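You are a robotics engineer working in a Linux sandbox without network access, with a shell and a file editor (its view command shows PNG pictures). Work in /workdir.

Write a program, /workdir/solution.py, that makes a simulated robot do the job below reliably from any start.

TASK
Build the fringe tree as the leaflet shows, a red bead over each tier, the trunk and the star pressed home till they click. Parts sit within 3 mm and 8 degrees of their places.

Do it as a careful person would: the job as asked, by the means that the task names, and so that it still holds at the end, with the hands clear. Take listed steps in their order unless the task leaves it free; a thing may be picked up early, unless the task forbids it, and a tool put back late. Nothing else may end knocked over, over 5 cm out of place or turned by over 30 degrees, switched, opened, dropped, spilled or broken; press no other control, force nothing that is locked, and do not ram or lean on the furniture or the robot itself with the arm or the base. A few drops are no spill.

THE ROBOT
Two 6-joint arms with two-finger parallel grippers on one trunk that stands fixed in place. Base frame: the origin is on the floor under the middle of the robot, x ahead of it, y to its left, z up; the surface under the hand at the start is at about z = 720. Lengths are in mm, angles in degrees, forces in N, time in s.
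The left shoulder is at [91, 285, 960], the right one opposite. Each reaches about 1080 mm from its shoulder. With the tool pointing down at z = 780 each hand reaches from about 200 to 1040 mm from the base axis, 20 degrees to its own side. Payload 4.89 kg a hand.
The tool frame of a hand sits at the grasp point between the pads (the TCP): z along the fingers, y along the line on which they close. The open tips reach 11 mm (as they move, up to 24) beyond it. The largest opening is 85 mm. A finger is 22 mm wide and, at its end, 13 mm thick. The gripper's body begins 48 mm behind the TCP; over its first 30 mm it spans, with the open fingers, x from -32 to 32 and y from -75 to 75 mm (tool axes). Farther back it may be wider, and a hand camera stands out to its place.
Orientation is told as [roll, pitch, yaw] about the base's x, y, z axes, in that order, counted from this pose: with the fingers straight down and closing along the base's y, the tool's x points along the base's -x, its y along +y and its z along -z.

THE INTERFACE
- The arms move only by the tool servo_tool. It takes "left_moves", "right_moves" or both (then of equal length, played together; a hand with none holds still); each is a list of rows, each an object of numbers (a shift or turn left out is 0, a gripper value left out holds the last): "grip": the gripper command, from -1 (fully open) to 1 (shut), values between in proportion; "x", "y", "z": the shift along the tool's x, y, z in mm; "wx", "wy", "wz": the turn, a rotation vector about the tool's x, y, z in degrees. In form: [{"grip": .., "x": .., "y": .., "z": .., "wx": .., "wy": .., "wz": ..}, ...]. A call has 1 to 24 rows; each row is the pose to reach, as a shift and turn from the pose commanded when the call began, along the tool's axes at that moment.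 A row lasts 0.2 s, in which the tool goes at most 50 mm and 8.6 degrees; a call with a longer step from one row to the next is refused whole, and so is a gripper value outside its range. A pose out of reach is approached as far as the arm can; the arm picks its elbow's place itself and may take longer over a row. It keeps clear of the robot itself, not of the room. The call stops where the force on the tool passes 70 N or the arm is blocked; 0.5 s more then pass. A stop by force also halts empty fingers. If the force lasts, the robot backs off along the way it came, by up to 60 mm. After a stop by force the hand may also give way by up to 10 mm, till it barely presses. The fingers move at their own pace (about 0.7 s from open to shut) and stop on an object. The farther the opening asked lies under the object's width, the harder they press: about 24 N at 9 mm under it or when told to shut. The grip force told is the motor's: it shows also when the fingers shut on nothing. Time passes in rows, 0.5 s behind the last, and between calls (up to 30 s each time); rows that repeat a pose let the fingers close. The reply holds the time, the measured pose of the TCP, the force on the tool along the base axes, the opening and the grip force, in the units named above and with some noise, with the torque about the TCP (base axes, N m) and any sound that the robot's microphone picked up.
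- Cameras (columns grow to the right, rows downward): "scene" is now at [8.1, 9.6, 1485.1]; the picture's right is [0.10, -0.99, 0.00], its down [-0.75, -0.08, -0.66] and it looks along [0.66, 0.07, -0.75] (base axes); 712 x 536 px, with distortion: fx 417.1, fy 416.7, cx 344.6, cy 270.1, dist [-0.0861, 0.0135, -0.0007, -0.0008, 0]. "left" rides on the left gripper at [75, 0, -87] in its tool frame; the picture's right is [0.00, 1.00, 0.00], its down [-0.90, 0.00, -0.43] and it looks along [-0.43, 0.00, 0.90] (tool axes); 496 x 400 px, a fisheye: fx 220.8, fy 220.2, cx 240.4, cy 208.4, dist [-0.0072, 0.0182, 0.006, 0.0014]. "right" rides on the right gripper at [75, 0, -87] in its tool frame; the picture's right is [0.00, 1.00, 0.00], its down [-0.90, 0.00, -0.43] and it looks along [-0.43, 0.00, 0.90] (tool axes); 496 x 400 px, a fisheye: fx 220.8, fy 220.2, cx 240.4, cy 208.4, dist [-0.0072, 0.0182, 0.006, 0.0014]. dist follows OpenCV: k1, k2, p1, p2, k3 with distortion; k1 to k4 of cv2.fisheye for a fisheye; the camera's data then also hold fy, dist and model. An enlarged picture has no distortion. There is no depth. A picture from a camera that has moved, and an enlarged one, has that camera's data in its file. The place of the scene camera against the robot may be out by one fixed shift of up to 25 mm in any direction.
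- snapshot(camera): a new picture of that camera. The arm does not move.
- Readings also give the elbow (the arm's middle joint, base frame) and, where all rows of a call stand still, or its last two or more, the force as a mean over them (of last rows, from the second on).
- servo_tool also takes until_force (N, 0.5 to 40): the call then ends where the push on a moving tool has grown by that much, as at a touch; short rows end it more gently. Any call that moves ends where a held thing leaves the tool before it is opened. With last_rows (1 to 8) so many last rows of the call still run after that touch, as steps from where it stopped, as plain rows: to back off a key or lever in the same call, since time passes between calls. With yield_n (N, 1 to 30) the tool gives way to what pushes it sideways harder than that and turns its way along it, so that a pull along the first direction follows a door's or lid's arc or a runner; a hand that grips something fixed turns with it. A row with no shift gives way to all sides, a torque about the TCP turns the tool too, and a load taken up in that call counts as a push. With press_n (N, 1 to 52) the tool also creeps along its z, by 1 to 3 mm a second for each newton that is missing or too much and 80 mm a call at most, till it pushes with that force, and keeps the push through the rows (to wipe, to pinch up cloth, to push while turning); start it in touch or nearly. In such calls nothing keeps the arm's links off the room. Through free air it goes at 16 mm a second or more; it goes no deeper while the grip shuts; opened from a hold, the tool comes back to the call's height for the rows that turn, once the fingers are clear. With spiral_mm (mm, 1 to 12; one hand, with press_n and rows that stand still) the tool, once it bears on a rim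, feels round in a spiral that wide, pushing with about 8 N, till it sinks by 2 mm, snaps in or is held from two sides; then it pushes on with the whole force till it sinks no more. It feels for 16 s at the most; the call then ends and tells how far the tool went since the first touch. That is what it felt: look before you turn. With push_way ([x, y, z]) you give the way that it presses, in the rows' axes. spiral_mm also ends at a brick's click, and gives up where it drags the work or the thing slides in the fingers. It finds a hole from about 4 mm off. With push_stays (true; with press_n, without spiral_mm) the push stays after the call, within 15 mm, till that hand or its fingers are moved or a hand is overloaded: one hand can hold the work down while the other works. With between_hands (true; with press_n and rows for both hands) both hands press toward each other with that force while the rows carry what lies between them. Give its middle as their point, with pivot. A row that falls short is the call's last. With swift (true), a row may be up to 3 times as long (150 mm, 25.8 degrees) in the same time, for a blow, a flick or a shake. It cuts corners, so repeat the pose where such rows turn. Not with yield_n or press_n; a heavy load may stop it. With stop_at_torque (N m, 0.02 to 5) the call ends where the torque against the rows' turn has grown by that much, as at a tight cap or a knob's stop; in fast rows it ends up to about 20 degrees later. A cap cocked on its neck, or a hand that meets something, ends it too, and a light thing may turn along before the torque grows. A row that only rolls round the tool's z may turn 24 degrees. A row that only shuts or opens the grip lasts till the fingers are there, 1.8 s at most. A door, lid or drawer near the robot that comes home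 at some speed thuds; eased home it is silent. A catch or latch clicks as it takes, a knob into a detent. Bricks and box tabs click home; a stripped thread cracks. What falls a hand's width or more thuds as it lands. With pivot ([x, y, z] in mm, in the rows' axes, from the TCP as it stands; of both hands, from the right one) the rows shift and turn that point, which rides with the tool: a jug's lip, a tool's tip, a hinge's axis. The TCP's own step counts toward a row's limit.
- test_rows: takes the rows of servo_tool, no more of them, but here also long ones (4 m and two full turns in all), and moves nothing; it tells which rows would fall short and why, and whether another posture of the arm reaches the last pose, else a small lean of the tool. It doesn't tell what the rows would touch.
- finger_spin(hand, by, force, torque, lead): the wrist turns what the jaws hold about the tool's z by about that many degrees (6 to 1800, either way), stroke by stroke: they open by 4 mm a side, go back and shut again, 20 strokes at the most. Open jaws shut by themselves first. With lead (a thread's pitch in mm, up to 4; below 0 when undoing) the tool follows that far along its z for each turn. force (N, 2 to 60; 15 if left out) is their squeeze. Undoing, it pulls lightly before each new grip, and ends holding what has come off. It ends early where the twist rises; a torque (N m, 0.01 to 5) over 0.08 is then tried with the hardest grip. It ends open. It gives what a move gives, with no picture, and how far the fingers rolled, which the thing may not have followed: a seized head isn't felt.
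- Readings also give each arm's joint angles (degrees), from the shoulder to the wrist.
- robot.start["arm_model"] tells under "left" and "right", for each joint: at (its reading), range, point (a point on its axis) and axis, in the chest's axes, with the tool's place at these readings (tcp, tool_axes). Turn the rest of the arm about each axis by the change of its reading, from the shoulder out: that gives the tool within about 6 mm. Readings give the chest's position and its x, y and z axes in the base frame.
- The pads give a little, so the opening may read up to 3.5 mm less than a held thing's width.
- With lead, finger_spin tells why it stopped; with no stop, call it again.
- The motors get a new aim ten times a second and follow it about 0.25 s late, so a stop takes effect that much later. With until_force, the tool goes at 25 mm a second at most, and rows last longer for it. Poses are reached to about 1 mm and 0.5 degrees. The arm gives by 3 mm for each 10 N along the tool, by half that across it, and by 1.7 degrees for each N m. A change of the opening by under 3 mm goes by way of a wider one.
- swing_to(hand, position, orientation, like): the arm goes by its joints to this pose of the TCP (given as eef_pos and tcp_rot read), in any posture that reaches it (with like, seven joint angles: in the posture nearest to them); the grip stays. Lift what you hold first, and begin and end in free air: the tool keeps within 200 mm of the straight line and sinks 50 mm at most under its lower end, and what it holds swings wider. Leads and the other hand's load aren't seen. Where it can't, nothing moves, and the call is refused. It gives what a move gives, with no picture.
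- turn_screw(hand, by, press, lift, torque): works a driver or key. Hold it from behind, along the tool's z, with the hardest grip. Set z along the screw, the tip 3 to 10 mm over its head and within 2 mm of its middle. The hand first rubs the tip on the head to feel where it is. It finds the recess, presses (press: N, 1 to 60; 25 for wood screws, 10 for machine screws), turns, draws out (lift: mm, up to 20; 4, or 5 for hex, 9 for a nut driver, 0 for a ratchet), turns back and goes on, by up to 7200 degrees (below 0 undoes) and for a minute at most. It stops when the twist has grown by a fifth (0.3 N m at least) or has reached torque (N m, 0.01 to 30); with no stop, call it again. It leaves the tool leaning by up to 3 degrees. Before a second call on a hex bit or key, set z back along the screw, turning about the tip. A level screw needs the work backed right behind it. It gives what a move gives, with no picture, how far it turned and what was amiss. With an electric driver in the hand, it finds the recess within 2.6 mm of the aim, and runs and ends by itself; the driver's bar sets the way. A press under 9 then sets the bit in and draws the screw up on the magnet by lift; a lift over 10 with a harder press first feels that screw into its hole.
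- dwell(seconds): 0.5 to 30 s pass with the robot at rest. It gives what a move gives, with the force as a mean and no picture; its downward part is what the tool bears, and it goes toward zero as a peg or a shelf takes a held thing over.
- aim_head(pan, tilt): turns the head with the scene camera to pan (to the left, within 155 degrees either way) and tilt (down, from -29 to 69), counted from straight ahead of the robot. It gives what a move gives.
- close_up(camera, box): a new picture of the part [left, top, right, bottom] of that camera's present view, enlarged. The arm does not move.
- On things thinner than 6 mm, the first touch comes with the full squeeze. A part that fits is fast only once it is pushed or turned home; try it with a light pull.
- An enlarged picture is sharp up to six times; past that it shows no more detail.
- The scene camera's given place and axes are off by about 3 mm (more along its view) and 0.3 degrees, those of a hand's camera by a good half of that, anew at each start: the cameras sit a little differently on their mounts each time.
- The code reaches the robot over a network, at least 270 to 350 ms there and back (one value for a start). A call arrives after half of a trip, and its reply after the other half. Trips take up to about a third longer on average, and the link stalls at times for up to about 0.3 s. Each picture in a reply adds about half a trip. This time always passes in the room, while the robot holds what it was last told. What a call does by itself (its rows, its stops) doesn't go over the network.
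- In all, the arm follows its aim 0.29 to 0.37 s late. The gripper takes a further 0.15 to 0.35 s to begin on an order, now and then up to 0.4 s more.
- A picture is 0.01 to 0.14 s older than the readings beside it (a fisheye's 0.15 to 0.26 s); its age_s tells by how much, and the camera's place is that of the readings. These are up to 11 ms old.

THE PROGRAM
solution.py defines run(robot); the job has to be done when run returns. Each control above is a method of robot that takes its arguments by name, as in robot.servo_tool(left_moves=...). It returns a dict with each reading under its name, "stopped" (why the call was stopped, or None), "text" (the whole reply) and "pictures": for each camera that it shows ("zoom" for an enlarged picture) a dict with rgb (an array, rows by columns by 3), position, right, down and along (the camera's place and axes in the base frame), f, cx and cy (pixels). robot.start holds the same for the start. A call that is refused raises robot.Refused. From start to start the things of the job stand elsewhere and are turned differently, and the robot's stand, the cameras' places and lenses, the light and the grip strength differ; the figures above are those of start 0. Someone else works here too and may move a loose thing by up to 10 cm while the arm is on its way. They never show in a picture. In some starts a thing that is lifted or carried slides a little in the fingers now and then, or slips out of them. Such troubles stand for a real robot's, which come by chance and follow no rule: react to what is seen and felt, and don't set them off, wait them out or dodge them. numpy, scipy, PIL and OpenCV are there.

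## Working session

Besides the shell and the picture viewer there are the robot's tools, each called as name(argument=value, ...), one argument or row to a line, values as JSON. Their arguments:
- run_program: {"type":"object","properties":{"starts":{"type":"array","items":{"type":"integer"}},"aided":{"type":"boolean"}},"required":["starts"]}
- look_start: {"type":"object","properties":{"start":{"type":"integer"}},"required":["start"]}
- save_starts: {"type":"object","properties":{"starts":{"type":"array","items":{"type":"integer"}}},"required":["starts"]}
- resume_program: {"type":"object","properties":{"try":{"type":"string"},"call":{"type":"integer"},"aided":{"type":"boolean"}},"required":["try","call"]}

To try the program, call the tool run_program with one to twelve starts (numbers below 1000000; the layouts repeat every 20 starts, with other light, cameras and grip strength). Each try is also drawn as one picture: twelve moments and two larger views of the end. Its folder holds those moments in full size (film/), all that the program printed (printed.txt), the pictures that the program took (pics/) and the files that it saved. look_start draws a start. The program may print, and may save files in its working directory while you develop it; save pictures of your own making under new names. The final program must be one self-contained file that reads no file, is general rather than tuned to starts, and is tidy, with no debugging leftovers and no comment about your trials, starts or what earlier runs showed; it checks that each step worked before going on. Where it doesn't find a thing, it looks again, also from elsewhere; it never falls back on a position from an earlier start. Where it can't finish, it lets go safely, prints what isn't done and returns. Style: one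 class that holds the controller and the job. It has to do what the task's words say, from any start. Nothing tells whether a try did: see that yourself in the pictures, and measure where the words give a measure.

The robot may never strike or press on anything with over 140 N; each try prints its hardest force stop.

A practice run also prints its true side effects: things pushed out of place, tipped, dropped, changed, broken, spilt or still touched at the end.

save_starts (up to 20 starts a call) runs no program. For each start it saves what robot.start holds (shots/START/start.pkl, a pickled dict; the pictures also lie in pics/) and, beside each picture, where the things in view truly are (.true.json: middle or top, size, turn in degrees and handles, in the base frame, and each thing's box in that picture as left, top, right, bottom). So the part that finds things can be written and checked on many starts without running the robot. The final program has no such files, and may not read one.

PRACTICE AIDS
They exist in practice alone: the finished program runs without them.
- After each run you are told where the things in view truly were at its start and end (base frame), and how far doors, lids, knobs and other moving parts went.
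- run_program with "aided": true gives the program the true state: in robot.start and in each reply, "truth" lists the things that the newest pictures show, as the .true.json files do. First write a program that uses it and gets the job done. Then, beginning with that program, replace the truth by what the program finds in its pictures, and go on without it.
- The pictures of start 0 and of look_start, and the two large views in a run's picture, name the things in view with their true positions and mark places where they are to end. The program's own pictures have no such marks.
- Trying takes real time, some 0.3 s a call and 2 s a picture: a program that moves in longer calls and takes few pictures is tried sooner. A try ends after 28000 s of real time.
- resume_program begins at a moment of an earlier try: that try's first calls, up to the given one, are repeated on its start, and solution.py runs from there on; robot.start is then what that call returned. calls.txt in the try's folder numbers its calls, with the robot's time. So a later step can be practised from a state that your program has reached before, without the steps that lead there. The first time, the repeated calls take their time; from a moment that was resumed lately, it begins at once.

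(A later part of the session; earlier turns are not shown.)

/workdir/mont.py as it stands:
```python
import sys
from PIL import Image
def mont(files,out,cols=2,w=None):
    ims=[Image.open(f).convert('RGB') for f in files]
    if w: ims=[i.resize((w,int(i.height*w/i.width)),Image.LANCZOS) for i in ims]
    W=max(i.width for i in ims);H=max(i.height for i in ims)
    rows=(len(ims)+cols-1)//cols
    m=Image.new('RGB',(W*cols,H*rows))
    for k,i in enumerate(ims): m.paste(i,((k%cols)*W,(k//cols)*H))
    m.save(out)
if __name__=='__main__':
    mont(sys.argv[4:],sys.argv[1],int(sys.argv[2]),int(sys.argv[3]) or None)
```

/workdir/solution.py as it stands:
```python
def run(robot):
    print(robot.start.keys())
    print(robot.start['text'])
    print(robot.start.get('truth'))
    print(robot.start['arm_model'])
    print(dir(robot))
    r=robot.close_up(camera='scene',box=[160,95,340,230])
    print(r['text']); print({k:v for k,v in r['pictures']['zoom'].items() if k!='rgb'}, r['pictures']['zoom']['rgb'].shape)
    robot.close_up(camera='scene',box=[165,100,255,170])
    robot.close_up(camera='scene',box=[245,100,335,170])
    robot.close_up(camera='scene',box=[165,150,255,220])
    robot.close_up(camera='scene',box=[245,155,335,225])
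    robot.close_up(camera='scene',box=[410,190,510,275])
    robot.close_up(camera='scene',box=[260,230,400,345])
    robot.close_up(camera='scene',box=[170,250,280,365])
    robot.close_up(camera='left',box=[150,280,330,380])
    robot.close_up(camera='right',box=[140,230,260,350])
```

View /tmp/a.png

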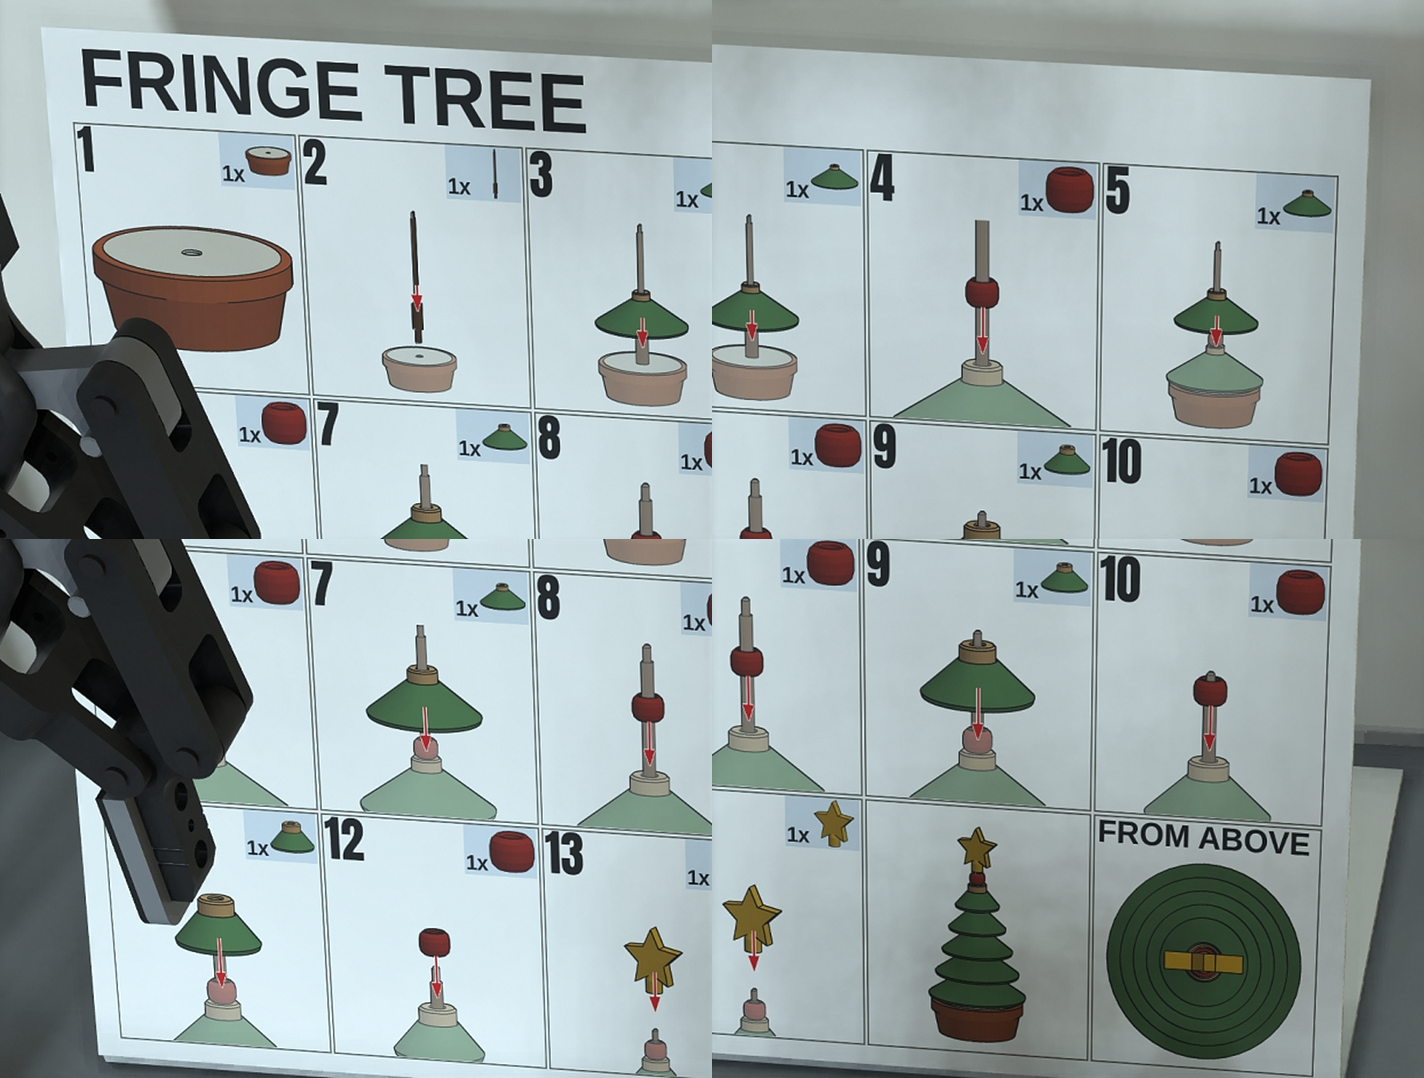

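View /tmp/b.png

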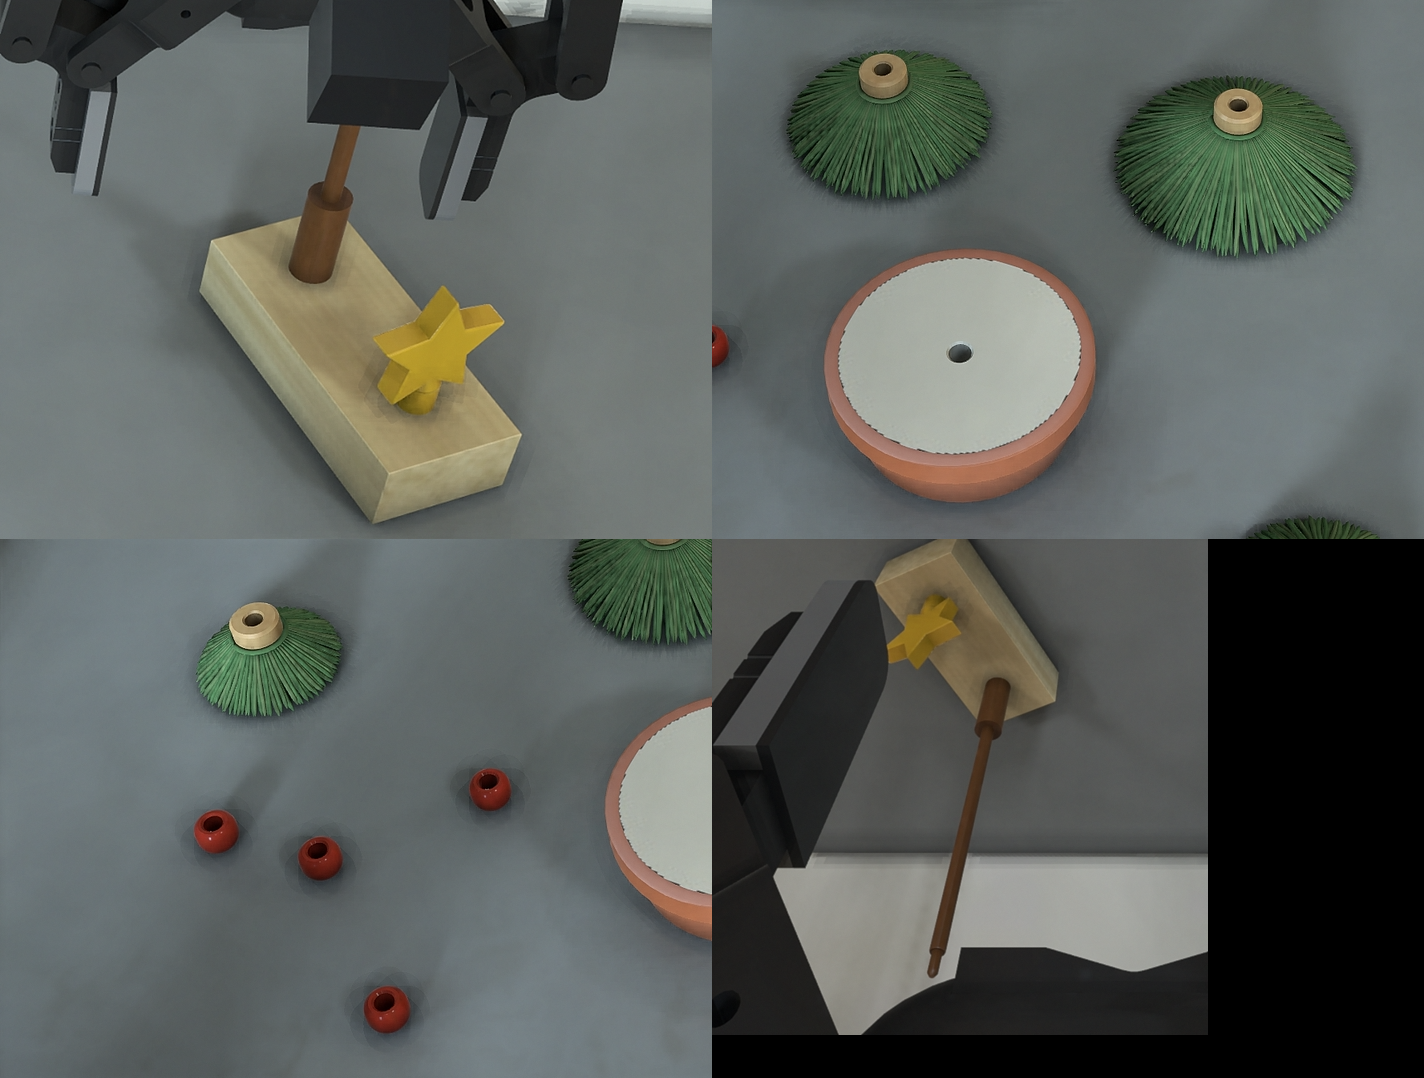

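```bash
cd /workdir; python mont.py /tmp/a.png 3 600 shots/{1,2,3,4,5,6,7,8,9}/pics/000_scene.png;python mont.py /tmp/b.png 3 600 shots/{10,11,12,13,14,15,16,17,18,19}/pics/000_scene.png; cat > tr.py <<'E'
import json,pickle
def truth(s):
    T={}
    for c in ['scene','left','right']:
        for t in json.load(open(f'shots/{s}/pics/000_{c}.true.json'))['things']:
            T[(t['name'],tuple(t['centre']))]=t
    return list(T.values())
if __name__=='__main__':
  for s in range(20):
    st=pickle.load(open(f'shots/{s}/start.pkl','rb'))
    print(s,st['left_eef_pos'],st['right_eef_pos'],st['head pan, tilt'],st['chest position'],st['pictures']['scene']['position'])
    for t in sorted(truth(s),key=lambda t:t['name']):
        print('   ',t['name'],t['centre'],t['size'],t['yaw'],t['tilt'],t['foot_top_z']) if 'arch' not in t['name'] and (s<4 or 'bead' not in t['name'] and 'tier' not in t['name']) else 0
E
python tr.py
```

```text
0 [560.0, 396.3, 1043.7] [552.0, -96.9, 1040.9] [5.8, 48.7] [0.1, 0.3, 960.1] [   8.1    9.6 1485.1]
    large fringe tier [723.0, 221.0, 742.0] [116.0, 116.0, 44.0] 47.0 0 [720.0, 764.0]
    largest fringe tier [713.0, 34.0, 744.0] [134.0, 134.0, 48.0] 86.0 0 [720.0, 768.0]
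    medium fringe tier [453.0, -21.0, 740.0] [98.0, 98.0, 40.0] -76.0 0 [720.0, 760.0]
    small fringe tier [635.0, 418.0, 738.0] [79.0, 79.0, 36.0] 132.0 0 [720.0, 756.0]
    smallest fringe tier [401.0, -136.0, 736.0] [61.0, 61.0, 33.0] -179.0 0 [720.0, 753.0]
    spacer bead [562.0, 281.0, 727.0] [21.0, 21.0, 15.0] -162.0 0 [720.0, 735.0]
    spacer bead [437.0, 297.0, 727.0] [21.0, 21.0, 15.0] 3.0 0 [720.0, 735.0]
    spacer bead [753.0, 436.0, 727.0] [21.0, 21.0, 15.0] -37.0 0 [720.0, 735.0]
    spacer bead [524.0, 406.0, 727.0] [21.0, 21.0, 15.0] 92.0 0 [720.0, 735.0]
    spacer bead [513.0, 351.0, 727.0] [21.0, 21.0, 15.0] 69.0 0 [720.0, 735.0]
    tree stand [543.0, 151.0, 743.0] [125.0, 125.0, 46.0] 165.0 0 [720.0, 766.0]
    tree trunk [826.0, -186.0, 832.0] [18.0, 18.0, 212.0] -64.0 0 [726.0, 938.0]
    wooden star [754.0, -221.0, 779.0] [53.0, 16.0, 59.0] -64.0 0 [750.0, 809.0]
1 [581.1, 234.4, 1078.8] [639.5, -274.2, 985.5] [-2.9, 52.9] [-0.1, 0.1, 960.0] [   3.2   -4.5 1478.3]
    large fringe tier [618.0, 139.0, 742.0] [116.0, 116.0, 44.0] -172.0 0 [720.0, 764.0]
    largest fringe tier [865.0, -71.0, 744.0] [134.0, 134.0, 48.0] 62.0 0 [720.0, 768.0]
    medium fringe tier [336.0, -102.0, 740.0] [98.0, 98.0, 40.0] -14.0 0 [720.0, 760.0]
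    small fringe tier [682.0, 301.0, 738.0] [79.0, 79.0, 36.0] -172.0 0 [720.0, 756.0]
    smallest fringe tier [473.0, -219.0, 736.0] [61.0, 61.0, 33.0] 21.0 0 [720.0, 753.0]
    spacer bead [522.0, 124.0, 727.0] [21.0, 21.0, 15.0] -34.0 0 [720.0, 735.0]
    spacer bead [465.0, 69.0, 727.0] [21.0, 21.0, 15.0] -37.0 0 [720.0, 735.0]
    spacer bead [500.0, 301.0, 727.0] [21.0, 21.0, 15.0] -133.0 0 [720.0, 735.0]
    spacer bead [483.0, 200.0, 727.0] [21.0, 21.0, 15.0] -14.0 0 [720.0, 735.0]
    spacer bead [462.0, 135.0, 727.0] [21.0, 21.0, 15.0] 65.0 0 [720.0, 735.0]
    tree leaflet [879.0, 260.0, 853.0] [420.0, 193.0, 265.0] -90.0 0 [720.0, 985.0]
    tree stand [582.0, -63.0, 743.0] [125.0, 125.0, 46.0] -172.0 0 [720.0, 766.0]
    tree trunk [656.0, -308.0, 832.0] [18.0, 18.0, 212.0] -97.0 0 [726.0, 938.0]
    trunk holder [616.0, -303.0, 740.0] [60.0, 140.0, 40.0] -97.0 0 [720.0, 760.0]
    wooden star [576.0, -298.0, 779.0] [53.0, 16.0, 59.0] -97.0 0 [750.0, 809.0]
2 [602.5, 193.4, 1063.1] [550.2, -295.0, 979.8] [-7.1, 40.8] [-0.0, 0.1, 960.0] [  16.7  -12.7 1498.9]
    large fringe tier [719.0, 140.0, 742.0] [116.0, 116.0, 44.0] 41.0 0 [720.0, 764.0]
    largest fringe tier [787.0, -120.0, 744.0] [134.0, 134.0, 48.0] -97.0 0 [720.0, 768.0]
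    medium fringe tier [613.0, -143.0, 740.0] [98.0, 98.0, 40.0] 132.0 0 [720.0, 760.0]
    small fringe tier [668.0, 298.0, 738.0] [79.0, 79.0, 36.0] -174.0 0 [720.0, 756.0]
    smallest fringe tier [425.0, -246.0, 736.0] [61.0, 61.0, 33.0] -98.0 0 [720.0, 753.0]
    spacer bead [769.0, -16.0, 727.0] [21.0, 21.0, 15.0] -29.0 0 [720.0, 735.0]
    spacer bead [743.0, 397.0, 727.0] [21.0, 21.0, 15.0] 159.0 0 [720.0, 735.0]
    spacer bead [658.0, -40.0, 727.0] [21.0, 21.0, 15.0] -145.0 0 [720.0, 735.0]
    spacer bead [471.0, 223.0, 727.0] [21.0, 21.0, 15.0] 26.0 0 [720.0, 735.0]
    spacer bead [553.0, 371.0, 727.0] [21.0, 21.0, 15.0] 46.0 0 [720.0, 735.0]
    tree leaflet [929.0, 260.0, 853.0] [420.0, 193.0, 265.0] -90.0 0 [720.0, 985.0]
    tree stand [533.0, 101.0, 743.0] [125.0, 125.0, 46.0] 72.0 0 [720.0, 766.0]
    tree trunk [666.0, -330.0, 832.0] [18.0, 18.0, 212.0] -56.0 0 [726.0, 938.0]
    trunk holder [633.0, -353.0, 740.0] [60.0, 140.0, 40.0] -56.0 0 [720.0, 760.0]
    wooden star [600.0, -376.0, 779.0] [53.0, 16.0, 59.0] -56.0 0 [750.0, 809.0]
3 [671.0, 191.4, 1015.5] [665.1, -301.7, 1009.9] [-3.2, 47.6] [0.1, -0.0, 960.0] [   9.8   -5.5 1486.8]
    large fringe tier [763.0, 179.0, 742.0] [116.0, 116.0, 44.0] 67.0 0 [720.0, 764.0]
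    largest fringe tier [710.0, -232.0, 744.0] [134.0, 134.0, 48.0] -92.0 0 [720.0, 768.0]
    medium fringe tier [497.0, -151.0, 740.0] [98.0, 98.0, 40.0] -164.0 0 [720.0, 760.0]
    small fringe tier [829.0, -88.0, 738.0] [79.0, 79.0, 36.0] 143.0 0 [720.0, 756.0]
    smallest fringe tier [482.0, -382.0, 736.0] [61.0, 61.0, 33.0] 106.0 0 [720.0, 753.0]
    spacer bead [534.0, 291.0, 727.0] [21.0, 21.0, 15.0] -116.0 0 [720.0, 735.0]
    spacer bead [588.0, 225.0, 727.0] [21.0, 21.0, 15.0] 60.0 0 [720.0, 735.0]
    spacer bead [625.0, 371.0, 727.0] [21.0, 21.0, 15.0] 70.0 0 [720.0, 735.0]
    spacer bead [757.0, 67.0, 727.0] [21.0, 21.0, 15.0] 80.0 0 [720.0, 735.0]
    spacer bead [450.0, -53.0, 727.0] [21.0, 21.0, 15.0] 125.0 0 [720.0, 735.0]
    tree leaflet [979.0, 210.0, 853.0] [420.0, 193.0, 265.0] -90.0 0 [720.0, 985.0]
    tree stand [666.0, -56.0, 743.0] [125.0, 125.0, 46.0] -85.0 0 [720.0, 766.0]
    tree trunk [791.0, -383.0, 832.0] [18.0, 18.0, 212.0] -104.0 0 [726.0, 938.0]
    trunk holder [752.0, -373.0, 740.0] [60.0, 140.0, 40.0] -104.0 0 [720.0, 760.0]
    wooden star [714.0, -364.0, 779.0] [53.0, 16.0, 59.0] -104.0 0 [750.0, 809.0]
4 [545.0, 131.6, 984.8] [607.6, -422.4, 992.0] [1.1, 54.4] [-0.0, 0.0, 959.9] [1.3000e+00 1.7000e+00 1.4761e+03]
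    tree leaflet [831.0, 202.0, 853.0] [420.0, 193.0, 265.0] -90.0 0 [720.0, 985.0]
    tree stand [525.0, -56.0, 743.0] [125.0, 125.0, 46.0] -87.0 0 [720.0, 766.0]
    tree trunk [642.0, -337.0, 832.0] [18.0, 18.0, 212.0] -95.0 0 [726.0, 938.0]
    trunk holder [602.0, -333.0, 740.0] [60.0, 140.0, 40.0] -95.0 0 [720.0, 760.0]
    wooden star [562.0, -329.0, 779.0] [53.0, 16.0, 59.0] -95.0 0 [750.0, 809.0]
5 [612.7, 133.4, 1050.1] [490.1, -370.8, 992.6] [-1.3, 48.1] [-0.1, 0.0, 960.0] [   9.4   -2.2 1486.1]
    tree leaflet [929.0, 260.0, 853.0] [420.0, 193.0, 265.0] -90.0 0 [720.0, 985.0]
    tree stand [563.0, -60.0, 743.0] [125.0, 125.0, 46.0] -175.0 0 [720.0, 766.0]
    tree trunk [709.0, -276.0, 832.0] [18.0, 18.0, 212.0] -64.0 0 [726.0, 938.0]
    trunk holder [673.0, -293.0, 740.0] [60.0, 140.0, 40.0] -64.0 0 [720.0, 760.0]
    wooden star [637.0, -311.0, 779.0] [53.0, 16.0, 59.0] -64.0 0 [750.0, 809.0]
6 [586.1, 193.5, 1005.6] [653.1, -245.4, 1060.8] [7.8, 53.6] [-0.1, 0.0, 960.0] [   1.6   12.  1477.4]
    tree leaflet [829.0, 310.0, 853.0] [420.0, 193.0, 265.0] -90.0 0 [720.0, 985.0]
    tree stand [528.0, 10.0, 743.0] [125.0, 125.0, 46.0] -81.0 0 [720.0, 766.0]
    tree trunk [718.0, -288.0, 832.0] [18.0, 18.0, 212.0] -124.0 0 [726.0, 938.0]
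    trunk holder [685.0, -266.0, 740.0] [60.0, 140.0, 40.0] -124.0 0 [720.0, 760.0]
    wooden star [652.0, -243.0, 779.0] [53.0, 16.0, 59.0] -124.0 0 [750.0, 809.0]
7 [548.4, 116.4, 1044.7] [549.6, -395.2, 995.4] [1.5, 48.8] [-0.2, -0.0, 960.1] [   8.5    2.5 1484.9]
    tree stand [604.0, -30.0, 743.0] [125.0, 125.0, 46.0] 173.0 0 [720.0, 766.0]
    tree trunk [763.0, -342.0, 832.0] [18.0, 18.0, 212.0] -102.0 0 [726.0, 938.0]
    trunk holder [724.0, -334.0, 740.0] [60.0, 140.0, 40.0] -102.0 0 [720.0, 760.0]
    wooden star [685.0, -325.0, 779.0] [53.0, 16.0, 59.0] -102.0 0 [750.0, 809.0]
8 [610.3, 262.0, 1073.6] [612.4, -289.3, 1036.6] [-0.8, 49.5] [0.0, -0.0, 959.9] [ 7.6000e+00 -1.3000e+00  1.4837e+03]
    tree leaflet [916.0, 256.0, 853.0] [420.0, 193.0, 265.0] -86.0 0 [720.0, 985.0]
    tree stand [597.0, 72.0, 743.0] [125.0, 125.0, 46.0] -83.0 0 [720.0, 766.0]
    tree trunk [680.0, -262.0, 832.0] [18.0, 18.0, 212.0] -108.0 0 [726.0, 938.0]
    trunk holder [642.0, -250.0, 740.0] [60.0, 140.0, 40.0] -108.0 0 [720.0, 760.0]
    wooden star [604.0, -238.0, 779.0] [53.0, 16.0, 59.0] -108.0 0 [750.0, 809.0]
9 [649.6, 342.6, 992.9] [658.1, -200.4, 979.1] [12.6, 57.9] [0.0, 0.0, 960.1] [  -5.7   18.  1470.9]
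    tree leaflet [829.0, 360.0, 853.0] [420.0, 193.0, 265.0] -90.0 0 [720.0, 985.0]
    tree stand [525.0, 100.0, 743.0] [125.0, 125.0, 46.0] -90.0 0 [720.0, 766.0]
    tree trunk [589.0, -222.0, 832.0] [18.0, 18.0, 212.0] -116.0 0 [726.0, 938.0]
    trunk holder [553.0, -205.0, 740.0] [60.0, 140.0, 40.0] -116.0 0 [720.0, 760.0]
    wooden star [517.0, -187.0, 779.0] [53.0, 16.0, 59.0] -116.0 0 [750.0, 809.0]
10 [644.9, 344.0, 994.0] [586.4, -162.5, 1030.3] [5.8, 53.4] [0.0, 0.1, 959.9] [   2.1    8.9 1477.6]
    tree leaflet [865.0, 324.0, 853.0] [420.0, 193.0, 265.0] -89.0 0 [720.0, 985.0]
    tree stand [356.0, 246.0, 743.0] [125.0, 125.0, 46.0] -108.0 0 [720.0, 766.0]
    tree trunk [615.0, -295.0, 832.0] [18.0, 18.0, 212.0] -121.0 0 [726.0, 938.0]
    trunk holder [581.0, -274.0, 740.0] [60.0, 140.0, 40.0] -121.0 0 [720.0, 760.0]
    wooden star [546.0, -254.0, 779.0] [53.0, 16.0, 59.0] -121.0 0 [750.0, 809.0]
11 [671.9, 384.0, 998.8] [541.0, -146.6, 1021.5] [1.5, 50.2] [-0.1, 0.1, 960.0] [   6.7    2.4 1482.6]
    tree leaflet [929.0, 310.0, 853.0] [420.0, 193.0, 265.0] -90.0 0 [720.0, 985.0]
    tree stand [564.0, 130.0, 743.0] [125.0, 125.0, 46.0] 176.0 0 [720.0, 766.0]
    tree trunk [810.0, -265.0, 832.0] [18.0, 18.0, 212.0] -66.0 0 [726.0, 938.0]
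    wooden star [737.0, -298.0, 779.0] [53.0, 16.0, 59.0] -66.0 0 [750.0, 809.0]
12 [697.0, 370.6, 1018.0] [594.9, -173.0, 1026.6] [11.5, 56.8] [-0.0, 0.1, 960.0] [  -3.7   16.7 1472.5]
    tree leaflet [867.0, 348.0, 853.0] [420.0, 193.0, 265.0] -89.0 0 [720.0, 985.0]
    tree stand [598.0, 110.0, 743.0] [125.0, 125.0, 46.0] 6.0 0 [720.0, 766.0]
    tree trunk [631.0, -243.0, 832.0] [18.0, 18.0, 212.0] -81.0 0 [726.0, 938.0]
    trunk holder [592.0, -249.0, 740.0] [60.0, 140.0, 40.0] -81.0 0 [720.0, 760.0]
    wooden star [552.0, -255.0, 779.0] [53.0, 16.0, 59.0] -81.0 0 [750.0, 809.0]
13 [574.8, 339.9, 976.7] [523.2, -201.3, 1029.9] [8.3, 49.8] [-0.0, 0.1, 960.0] [   6.3   13.4 1483.3]
    tree stand [667.0, 61.0, 743.0] [125.0, 125.0, 46.0] -109.0 0 [720.0, 766.0]
    tree trunk [758.0, -243.0, 832.0] [18.0, 18.0, 212.0] -91.0 0 [726.0, 938.0]
    trunk holder [718.0, -242.0, 740.0] [60.0, 140.0, 40.0] -91.0 0 [720.0, 760.0]
    wooden star [678.0, -241.0, 779.0] [53.0, 16.0, 59.0] -91.0 0 [750.0, 809.0]
14 [610.0, 270.8, 1035.1] [565.1, -254.1, 1001.5] [-3.2, 50.1] [-0.1, -0.2, 960.1] [   6.8   -5.1 1482.8]
    tree leaflet [881.0, 263.0, 853.0] [420.0, 193.0, 265.0] -91.0 0 [720.0, 985.0]
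    tree stand [458.0, 91.0, 743.0] [125.0, 125.0, 46.0] 126.0 0 [720.0, 766.0]
    tree trunk [739.0, -356.0, 832.0] [18.0, 18.0, 212.0] -104.0 0 [726.0, 938.0]
    trunk holder [700.0, -347.0, 740.0] [60.0, 140.0, 40.0] -104.0 0 [720.0, 760.0]
    wooden star [661.0, -337.0, 779.0] [53.0, 16.0, 59.0] -104.0 0 [750.0, 809.0]
15 [502.2, 249.3, 1042.3] [602.8, -228.4, 1074.5] [8.7, 51.1] [-0.0, -0.1, 959.9] [   4.6   13.8 1481.3]
    tree stand [656.0, 86.0, 743.0] [125.0, 125.0, 46.0] 66.0 0 [720.0, 766.0]
    tree trunk [586.0, -230.0, 832.0] [18.0, 18.0, 212.0] -122.0 0 [726.0, 938.0]
    trunk holder [552.0, -209.0, 740.0] [60.0, 140.0, 40.0] -122.0 0 [720.0, 760.0]
    wooden star [518.0, -188.0, 779.0] [53.0, 16.0, 59.0] -122.0 0 [750.0, 809.0]
16 [669.8, 402.8, 1081.0] [548.0, -117.8, 997.9] [10.5, 55.5] [0.1, 0.0, 960.1] [  -1.7   15.6 1474.3]
    tree leaflet [825.0, 347.0, 853.0] [420.0, 193.0, 265.0] -88.0 0 [720.0, 985.0]
    tree stand [534.0, 22.0, 743.0] [125.0, 125.0, 46.0] 10.0 0 [720.0, 766.0]
    tree trunk [688.0, -276.0, 832.0] [18.0, 18.0, 212.0] -117.0 0 [726.0, 938.0]
    trunk holder [652.0, -258.0, 740.0] [60.0, 140.0, 40.0] -117.0 0 [720.0, 760.0]
    wooden star [616.0, -240.0, 779.0] [53.0, 16.0, 59.0] -117.0 0 [750.0, 809.0]
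17 [537.1, 160.7, 1082.5] [608.3, -333.9, 1048.3] [6.0, 59.7] [-0.1, -0.0, 960.1] [  -6.8    8.4 1468.3]
    tree stand [590.0, 101.0, 743.0] [125.0, 125.0, 46.0] -89.0 0 [720.0, 766.0]
    tree trunk [698.0, -247.0, 832.0] [18.0, 18.0, 212.0] -65.0 0 [726.0, 938.0]
    trunk holder [662.0, -264.0, 740.0] [60.0, 140.0, 40.0] -65.0 0 [720.0, 760.0]
    wooden star [626.0, -281.0, 779.0] [53.0, 16.0, 59.0] -65.0 0 [750.0, 809.0]
18 [603.9, 361.0, 1004.0] [586.6, -141.0, 1068.0] [9.4, 54.5] [-0.0, -0.1, 959.9] [   0.    14.2 1475.9]
    tree leaflet [819.0, 425.0, 853.0] [420.0, 193.0, 265.0] -93.0 0 [720.0, 985.0]
    tree stand [437.0, 95.0, 743.0] [125.0, 125.0, 46.0] -125.0 0 [720.0, 766.0]
    tree trunk [614.0, -87.0, 832.0] [18.0, 18.0, 212.0] -59.0 0 [726.0, 938.0]
    trunk holder [579.0, -107.0, 740.0] [60.0, 140.0, 40.0] -59.0 0 [720.0, 760.0]
    wooden star [545.0, -128.0, 779.0] [53.0, 16.0, 59.0] -59.0 0 [750.0, 809.0]
19 [662.0, 337.7, 1030.9] [536.6, -162.3, 1037.6] [0.0, 56.2] [0.1, -0.1, 959.8] [-1.2000e+00 -0.0000e+00  1.4734e+03]
    tree leaflet [829.0, 260.0, 853.0] [420.0, 193.0, 265.0] -90.0 0 [720.0, 985.0]
    tree stand [381.0, 103.0, 743.0] [125.0, 125.0, 46.0] -110.0 0 [720.0, 766.0]
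    tree trunk [615.0, -276.0, 832.0] [18.0, 18.0, 212.0] -59.0 0 [726.0, 938.0]
    trunk holder [580.0, -297.0, 740.0] [60.0, 140.0, 40.0] -59.0 0 [720.0, 760.0]
    wooden star [546.0, -317.0, 779.0] [53.0, 16.0, 59.0] -59.0 0 [750.0, 809.0]
```

View /tmp/a.png

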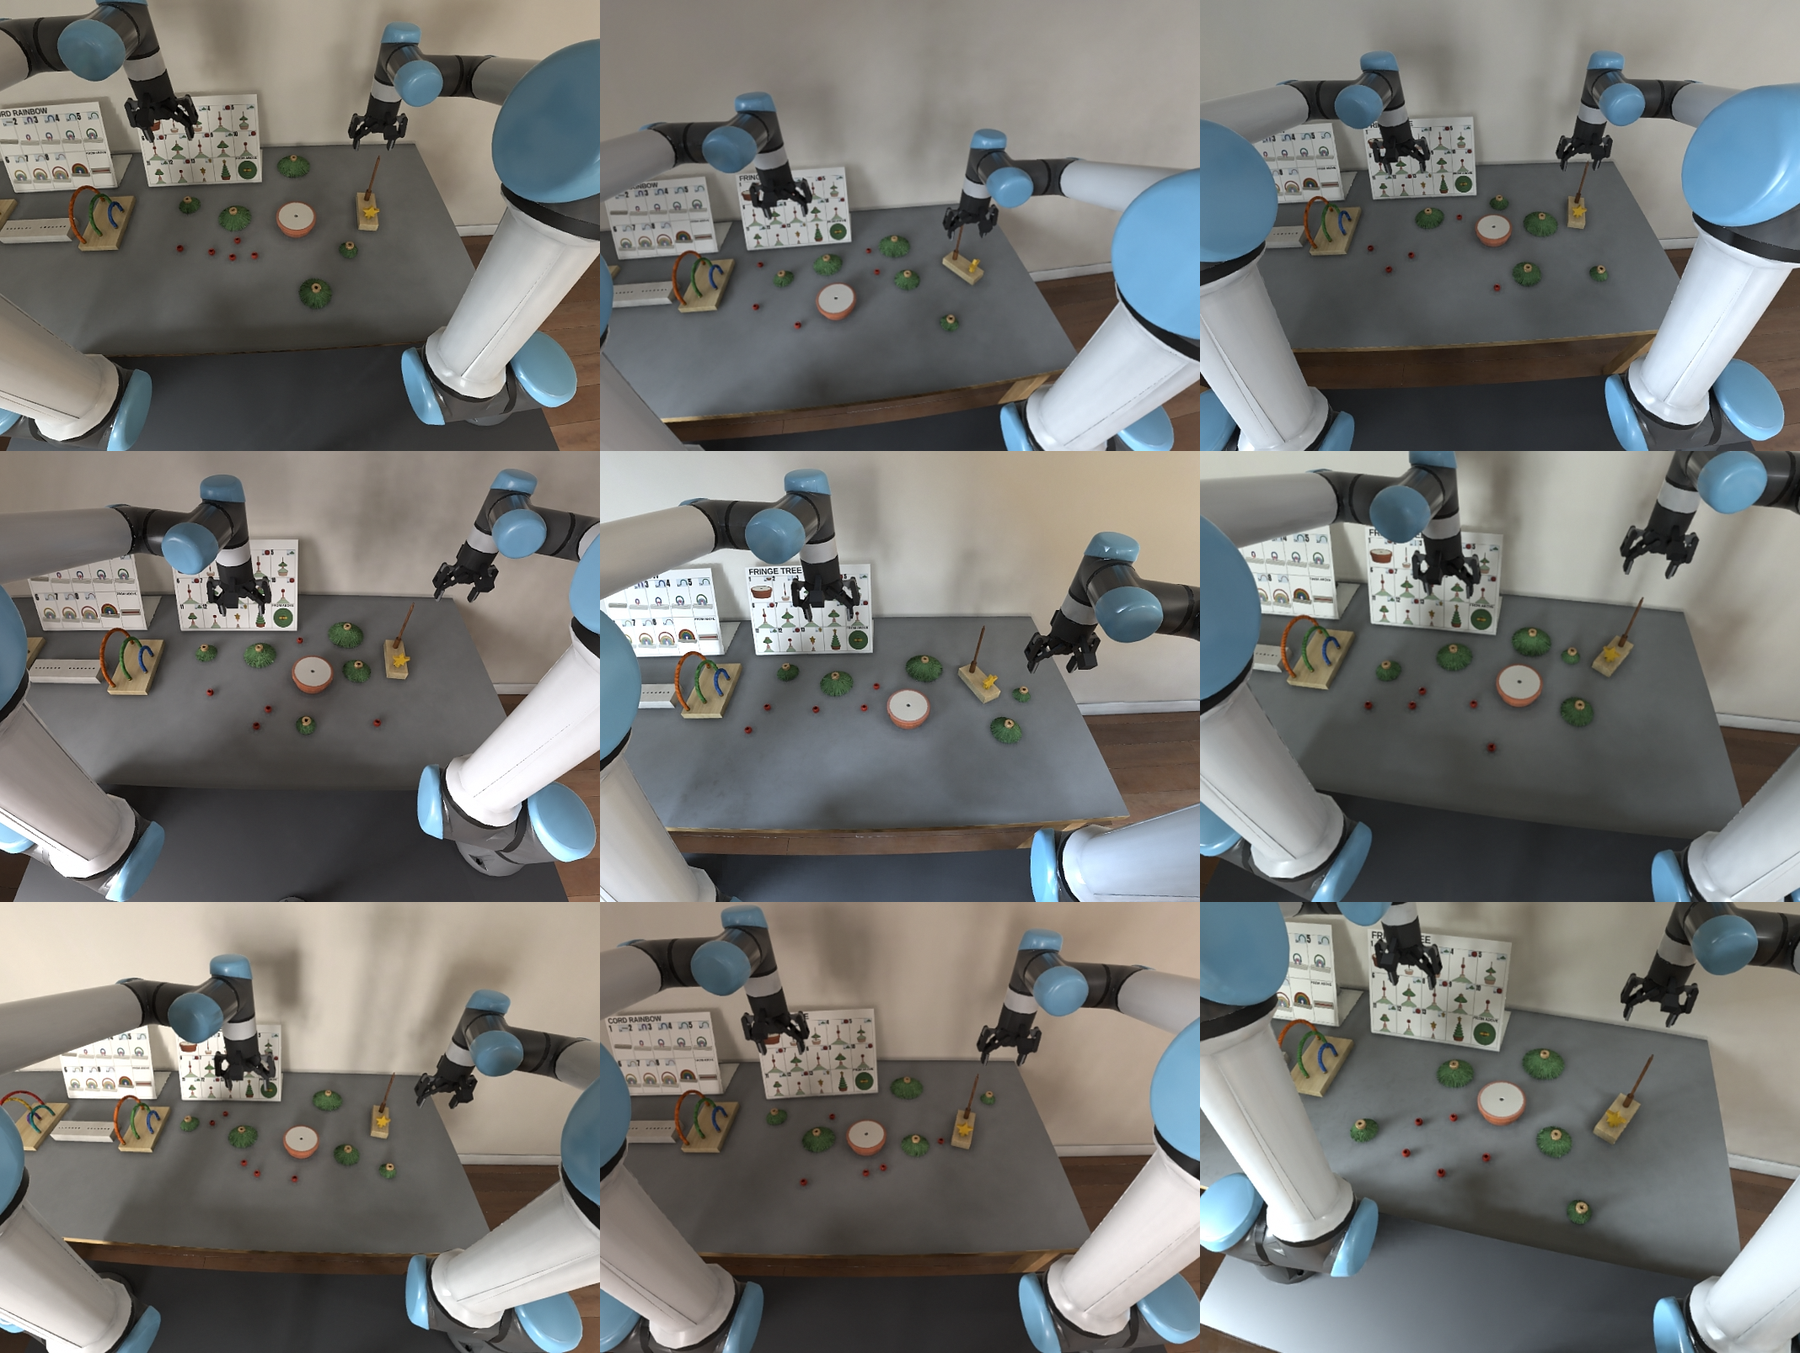

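View /tmp/b.png

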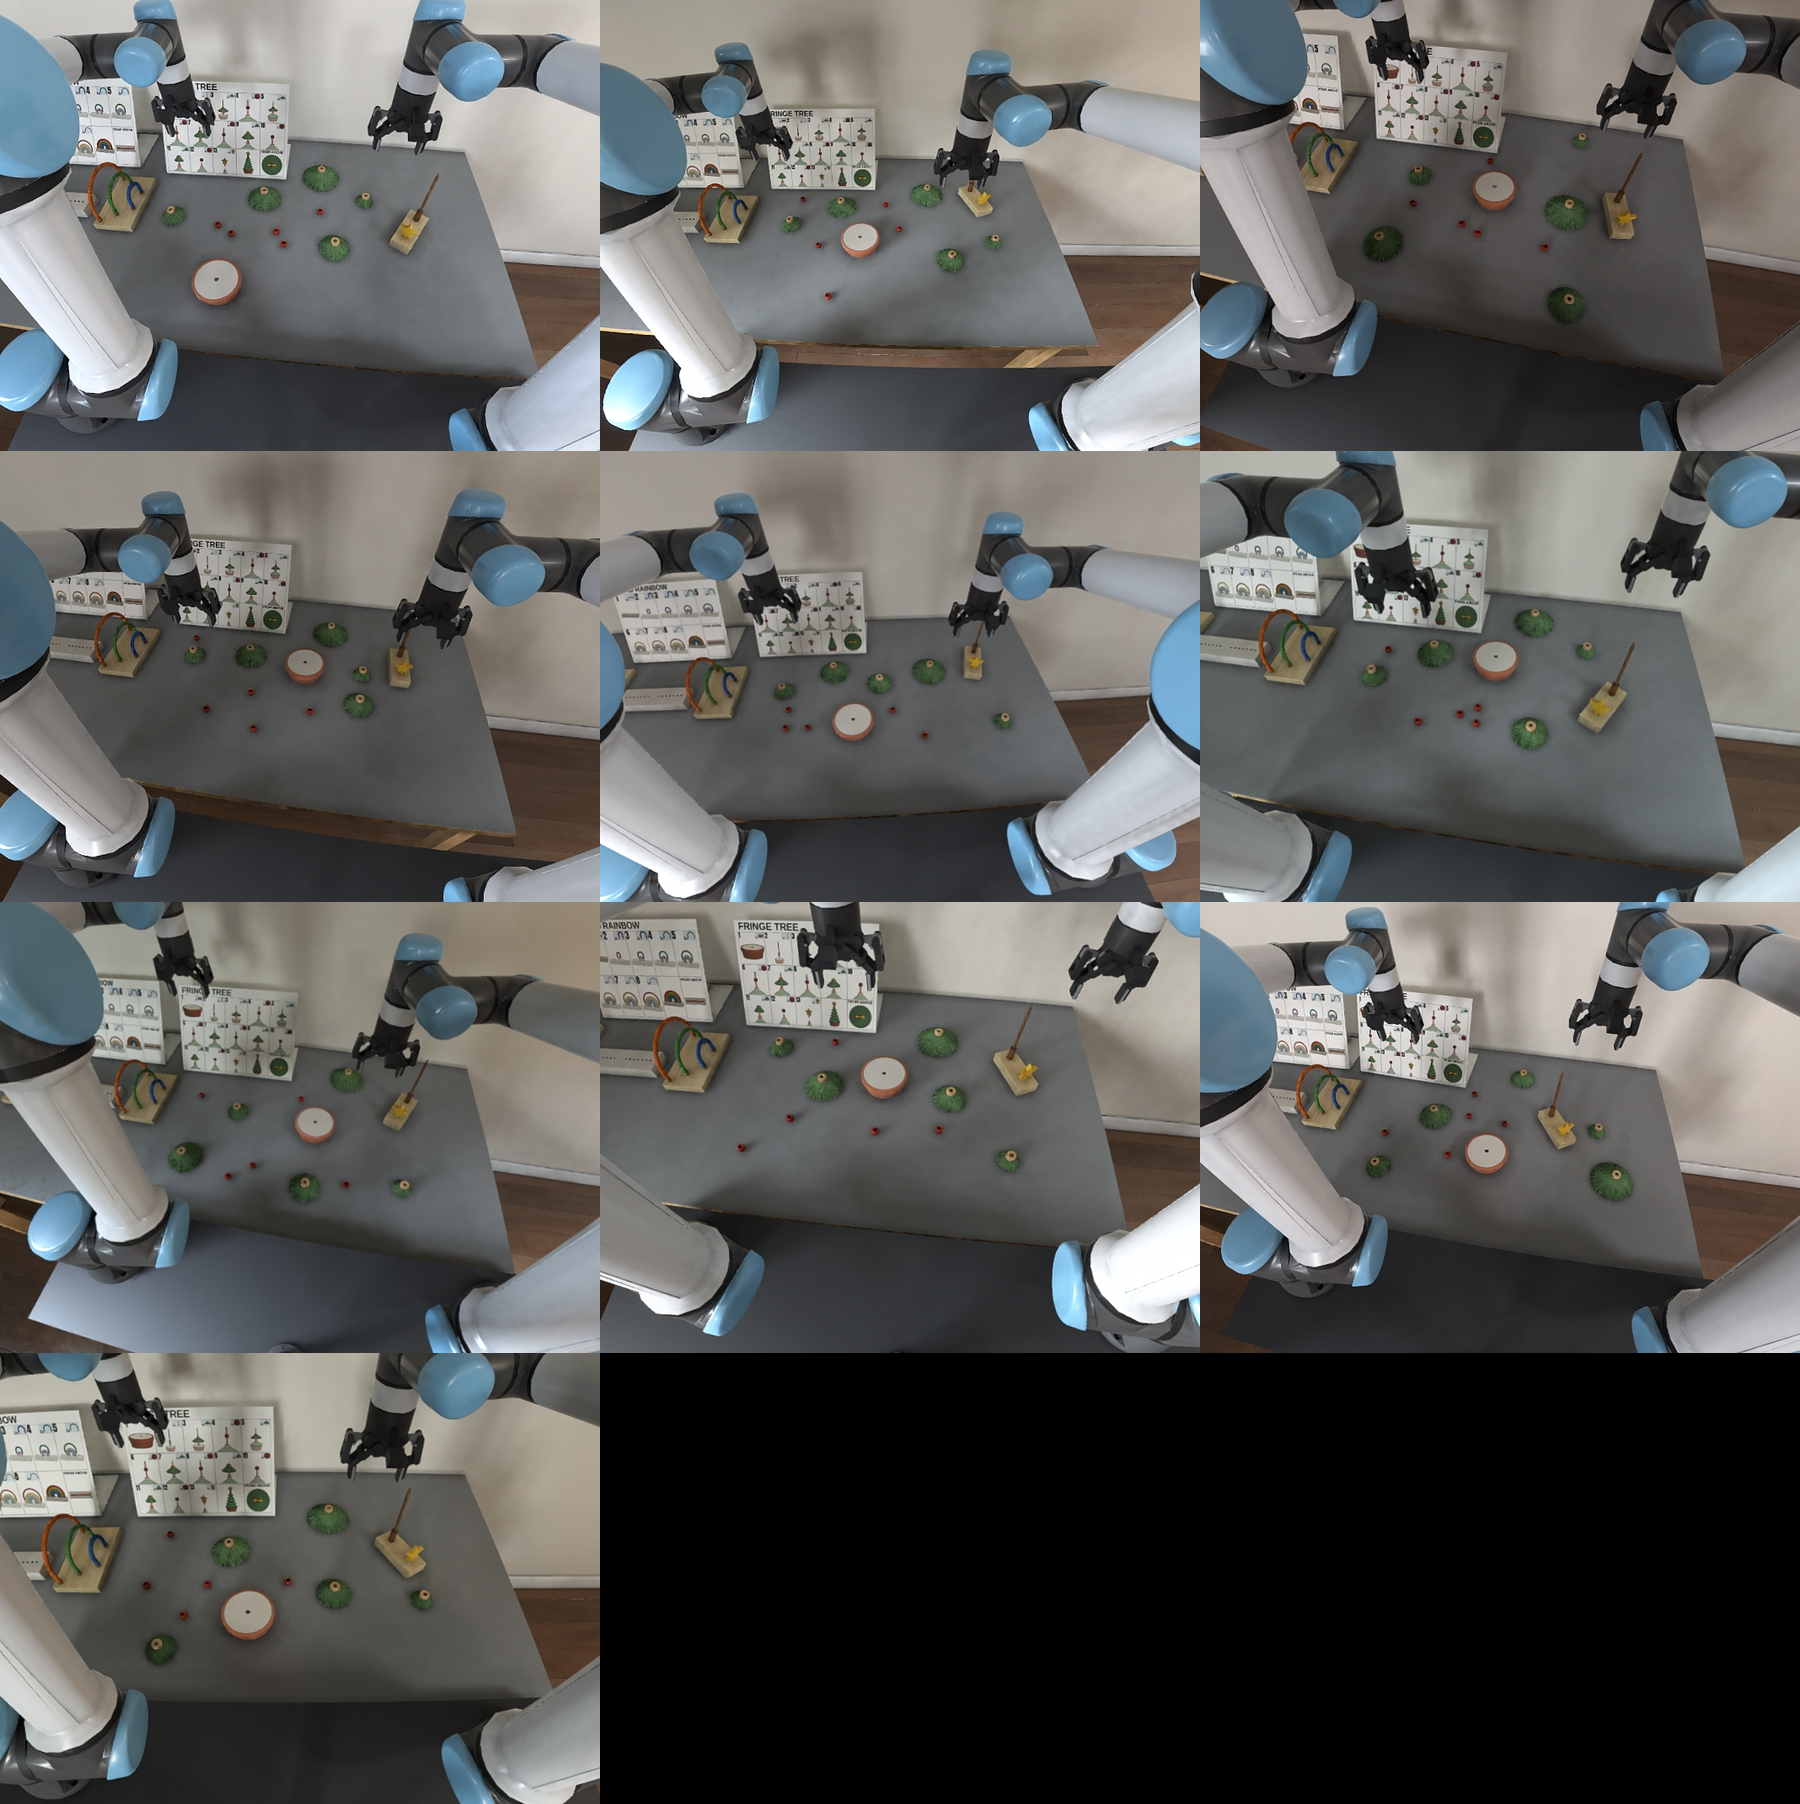

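```bash
cd /workdir; cat > base.py <<'E'
import numpy as np, cv2
from scipy.spatial.transform import Rotation as Rot
R0=np.diag([-1.,1,-1])
def orient(az,tilt):
    a,t=np.radians([az,tilt])
    h=np.array([np.cos(a),np.sin(a),0]);u=np.array([0,0,1.])
    z=h*np.sin(t)-u*np.cos(t); x=h*np.cos(t)+u*np.sin(t)
    return np.column_stack([x,np.cross(z,x),z])
class B:
    def __init__(s,robot):
        s.r=robot; s.st=dict(robot.start)
    def call(s,name,**k):
        r=getattr(s.r,name)(**k); s.st.update(r); return r
    def pose(s,h):
        return np.array(s.st[h+'_eef_pos'],float),Rot.from_euler('xyz',s.st[h+'_tcp_rot'],degrees=True).as_matrix()@R0
    def move(s,h,p=None,R=None,grip=None,step=40,hold=0,**k):
        p0,Q=s.pose(h)
        p=p0 if p is None else np.array(p,float); R=Q if R is None else R
        d=Q.T@(p-p0); w=Rot.from_matrix(Q.T@R).as_rotvec(degrees=True)
        n=int(max(1,np.ceil(np.linalg.norm(d)/step),np.ceil(np.linalg.norm(w)/8)))
        m=min(n,24)
        rows=[]
        for i in range(1,m+1):
            v=np.r_[d,w]*i/n
            rows.append(dict(zip(['x','y','z','wx','wy','wz'],map(float,v))))
            if grip is not None: rows[-1]['grip']=grip
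        rows+= [rows[-1]]*min(hold,24-m)
        r=s.call('servo_tool',**{h+'_moves':rows},**k)
        if m<n and not r['stopped']: return s.move(h,p,R,grip,step,hold,**k)
        p1,Q1=s.pose(h)
        print('move',h,'t',r['time'],'at',p1,'err',np.round(p1-p,2),np.round(Rot.from_matrix(Q1@R.T).as_rotvec(degrees=True),2),r['stopped'],'F',r[h+'_ft_force'],'T',r[h+'_torque'],'w',r[h+'_gripper_width'],r[h+'_finger_force'],'q',r[h+'_joint angles'],list(r.get('pictures',{})))
        return r
    def project(s,cam,P):
        A=np.array([cam['right'],cam['down'],cam['along']]); v=A@(np.array(P,float)-cam['position'])
        r=np.hypot(v[0],v[1])/v[2]; d=cam.get('dist')
        if cam.get('model')=='fisheye':
            t=np.arctan2(np.hypot(v[0],v[1]),v[2]); k=t*(1+d[0]*t**2+d[1]*t**4+d[2]*t**6+d[3]*t**8)/np.hypot(v[0],v[1])
        elif d is not None: k=(1+d[0]*r*r+d[1]*r**4)/v[2]
        else: k=1/v[2]
        return np.array([cam['cx']+cam['f']*k*v[0],cam['cy']+cam.get('fy',cam['f'])*k*v[1]])
    def zoom(s,c,P,half,cam=None):
        cam=cam or s.call('snapshot',camera=c)['pictures'][c]
        u=s.project(cam,P); H,W=cam['rgb'].shape[:2]
        hw=half; hh=half*H/W
        box=[int(max(0,u[0]-hw)),int(max(0,u[1]-hh)),int(min(W,u[0]+hw)),int(min(H,u[1]+hh))]
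        r=s.call('close_up',camera=c,box=box); print('zoom',c,box,r['text'][:200].replace('\n','|'))
        return cam
E
cat > exp.py <<'E'
def run(robot):
    b=B(robot)
    r=b.move('right',[552,-150,1100]); print(r['text'])
    r=b.move('right',[552,-150,1100],hold=2); print(r['text'])
    b.move('right',[500,-100,1000],orient(90,0))
    b.move('right',[500,-100,1000],orient(90,50),grip=0.5)
    b.move('right',[500,-100,1000],orient(90,50))
    b.move('left',[600,396,1044])
    b.zoom('scene',[500,-160,1050],110)
    b.zoom('scene',[500,-110,990],50)
    b.zoom('right',b.pose('right')[0],100)
    b.move('right',[543,151,860],orient(90,50),grip=-1)
    c=b.zoom('right',[543,151,766],42)
    b.move('right',[713,34,800],orient(90,50))
    c=b.zoom('right',[713,34,768],42)
    b.move('right',[713,34,900],orient(90,50))
    b.move('right',[562,281,900],orient(90,50))
    b.move('right',[562,281,830],orient(90,50))
    c=b.zoom('right',[562,281,730],42)
    b.move('right',[562,281,1000],orient(90,50))
    b.move('right',[600,-250,1050],orient(90,50))
    b.move('right',[600,-250,1000],orient(90,0))
    b.move('right',[600,-250,1000],orient(180,0))
    b.move('left',[600,500,1100])
    c=b.zoom('scene',[826,-186,930],30)
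    b.zoom('scene',[826,-186,790],30,c)
    b.zoom('scene',[826,-186,840],60,c)
    b.zoom('scene',[754,-221,780],30,c)
E
cat base.py exp.py > solution.py
```

```text
(no output)
```

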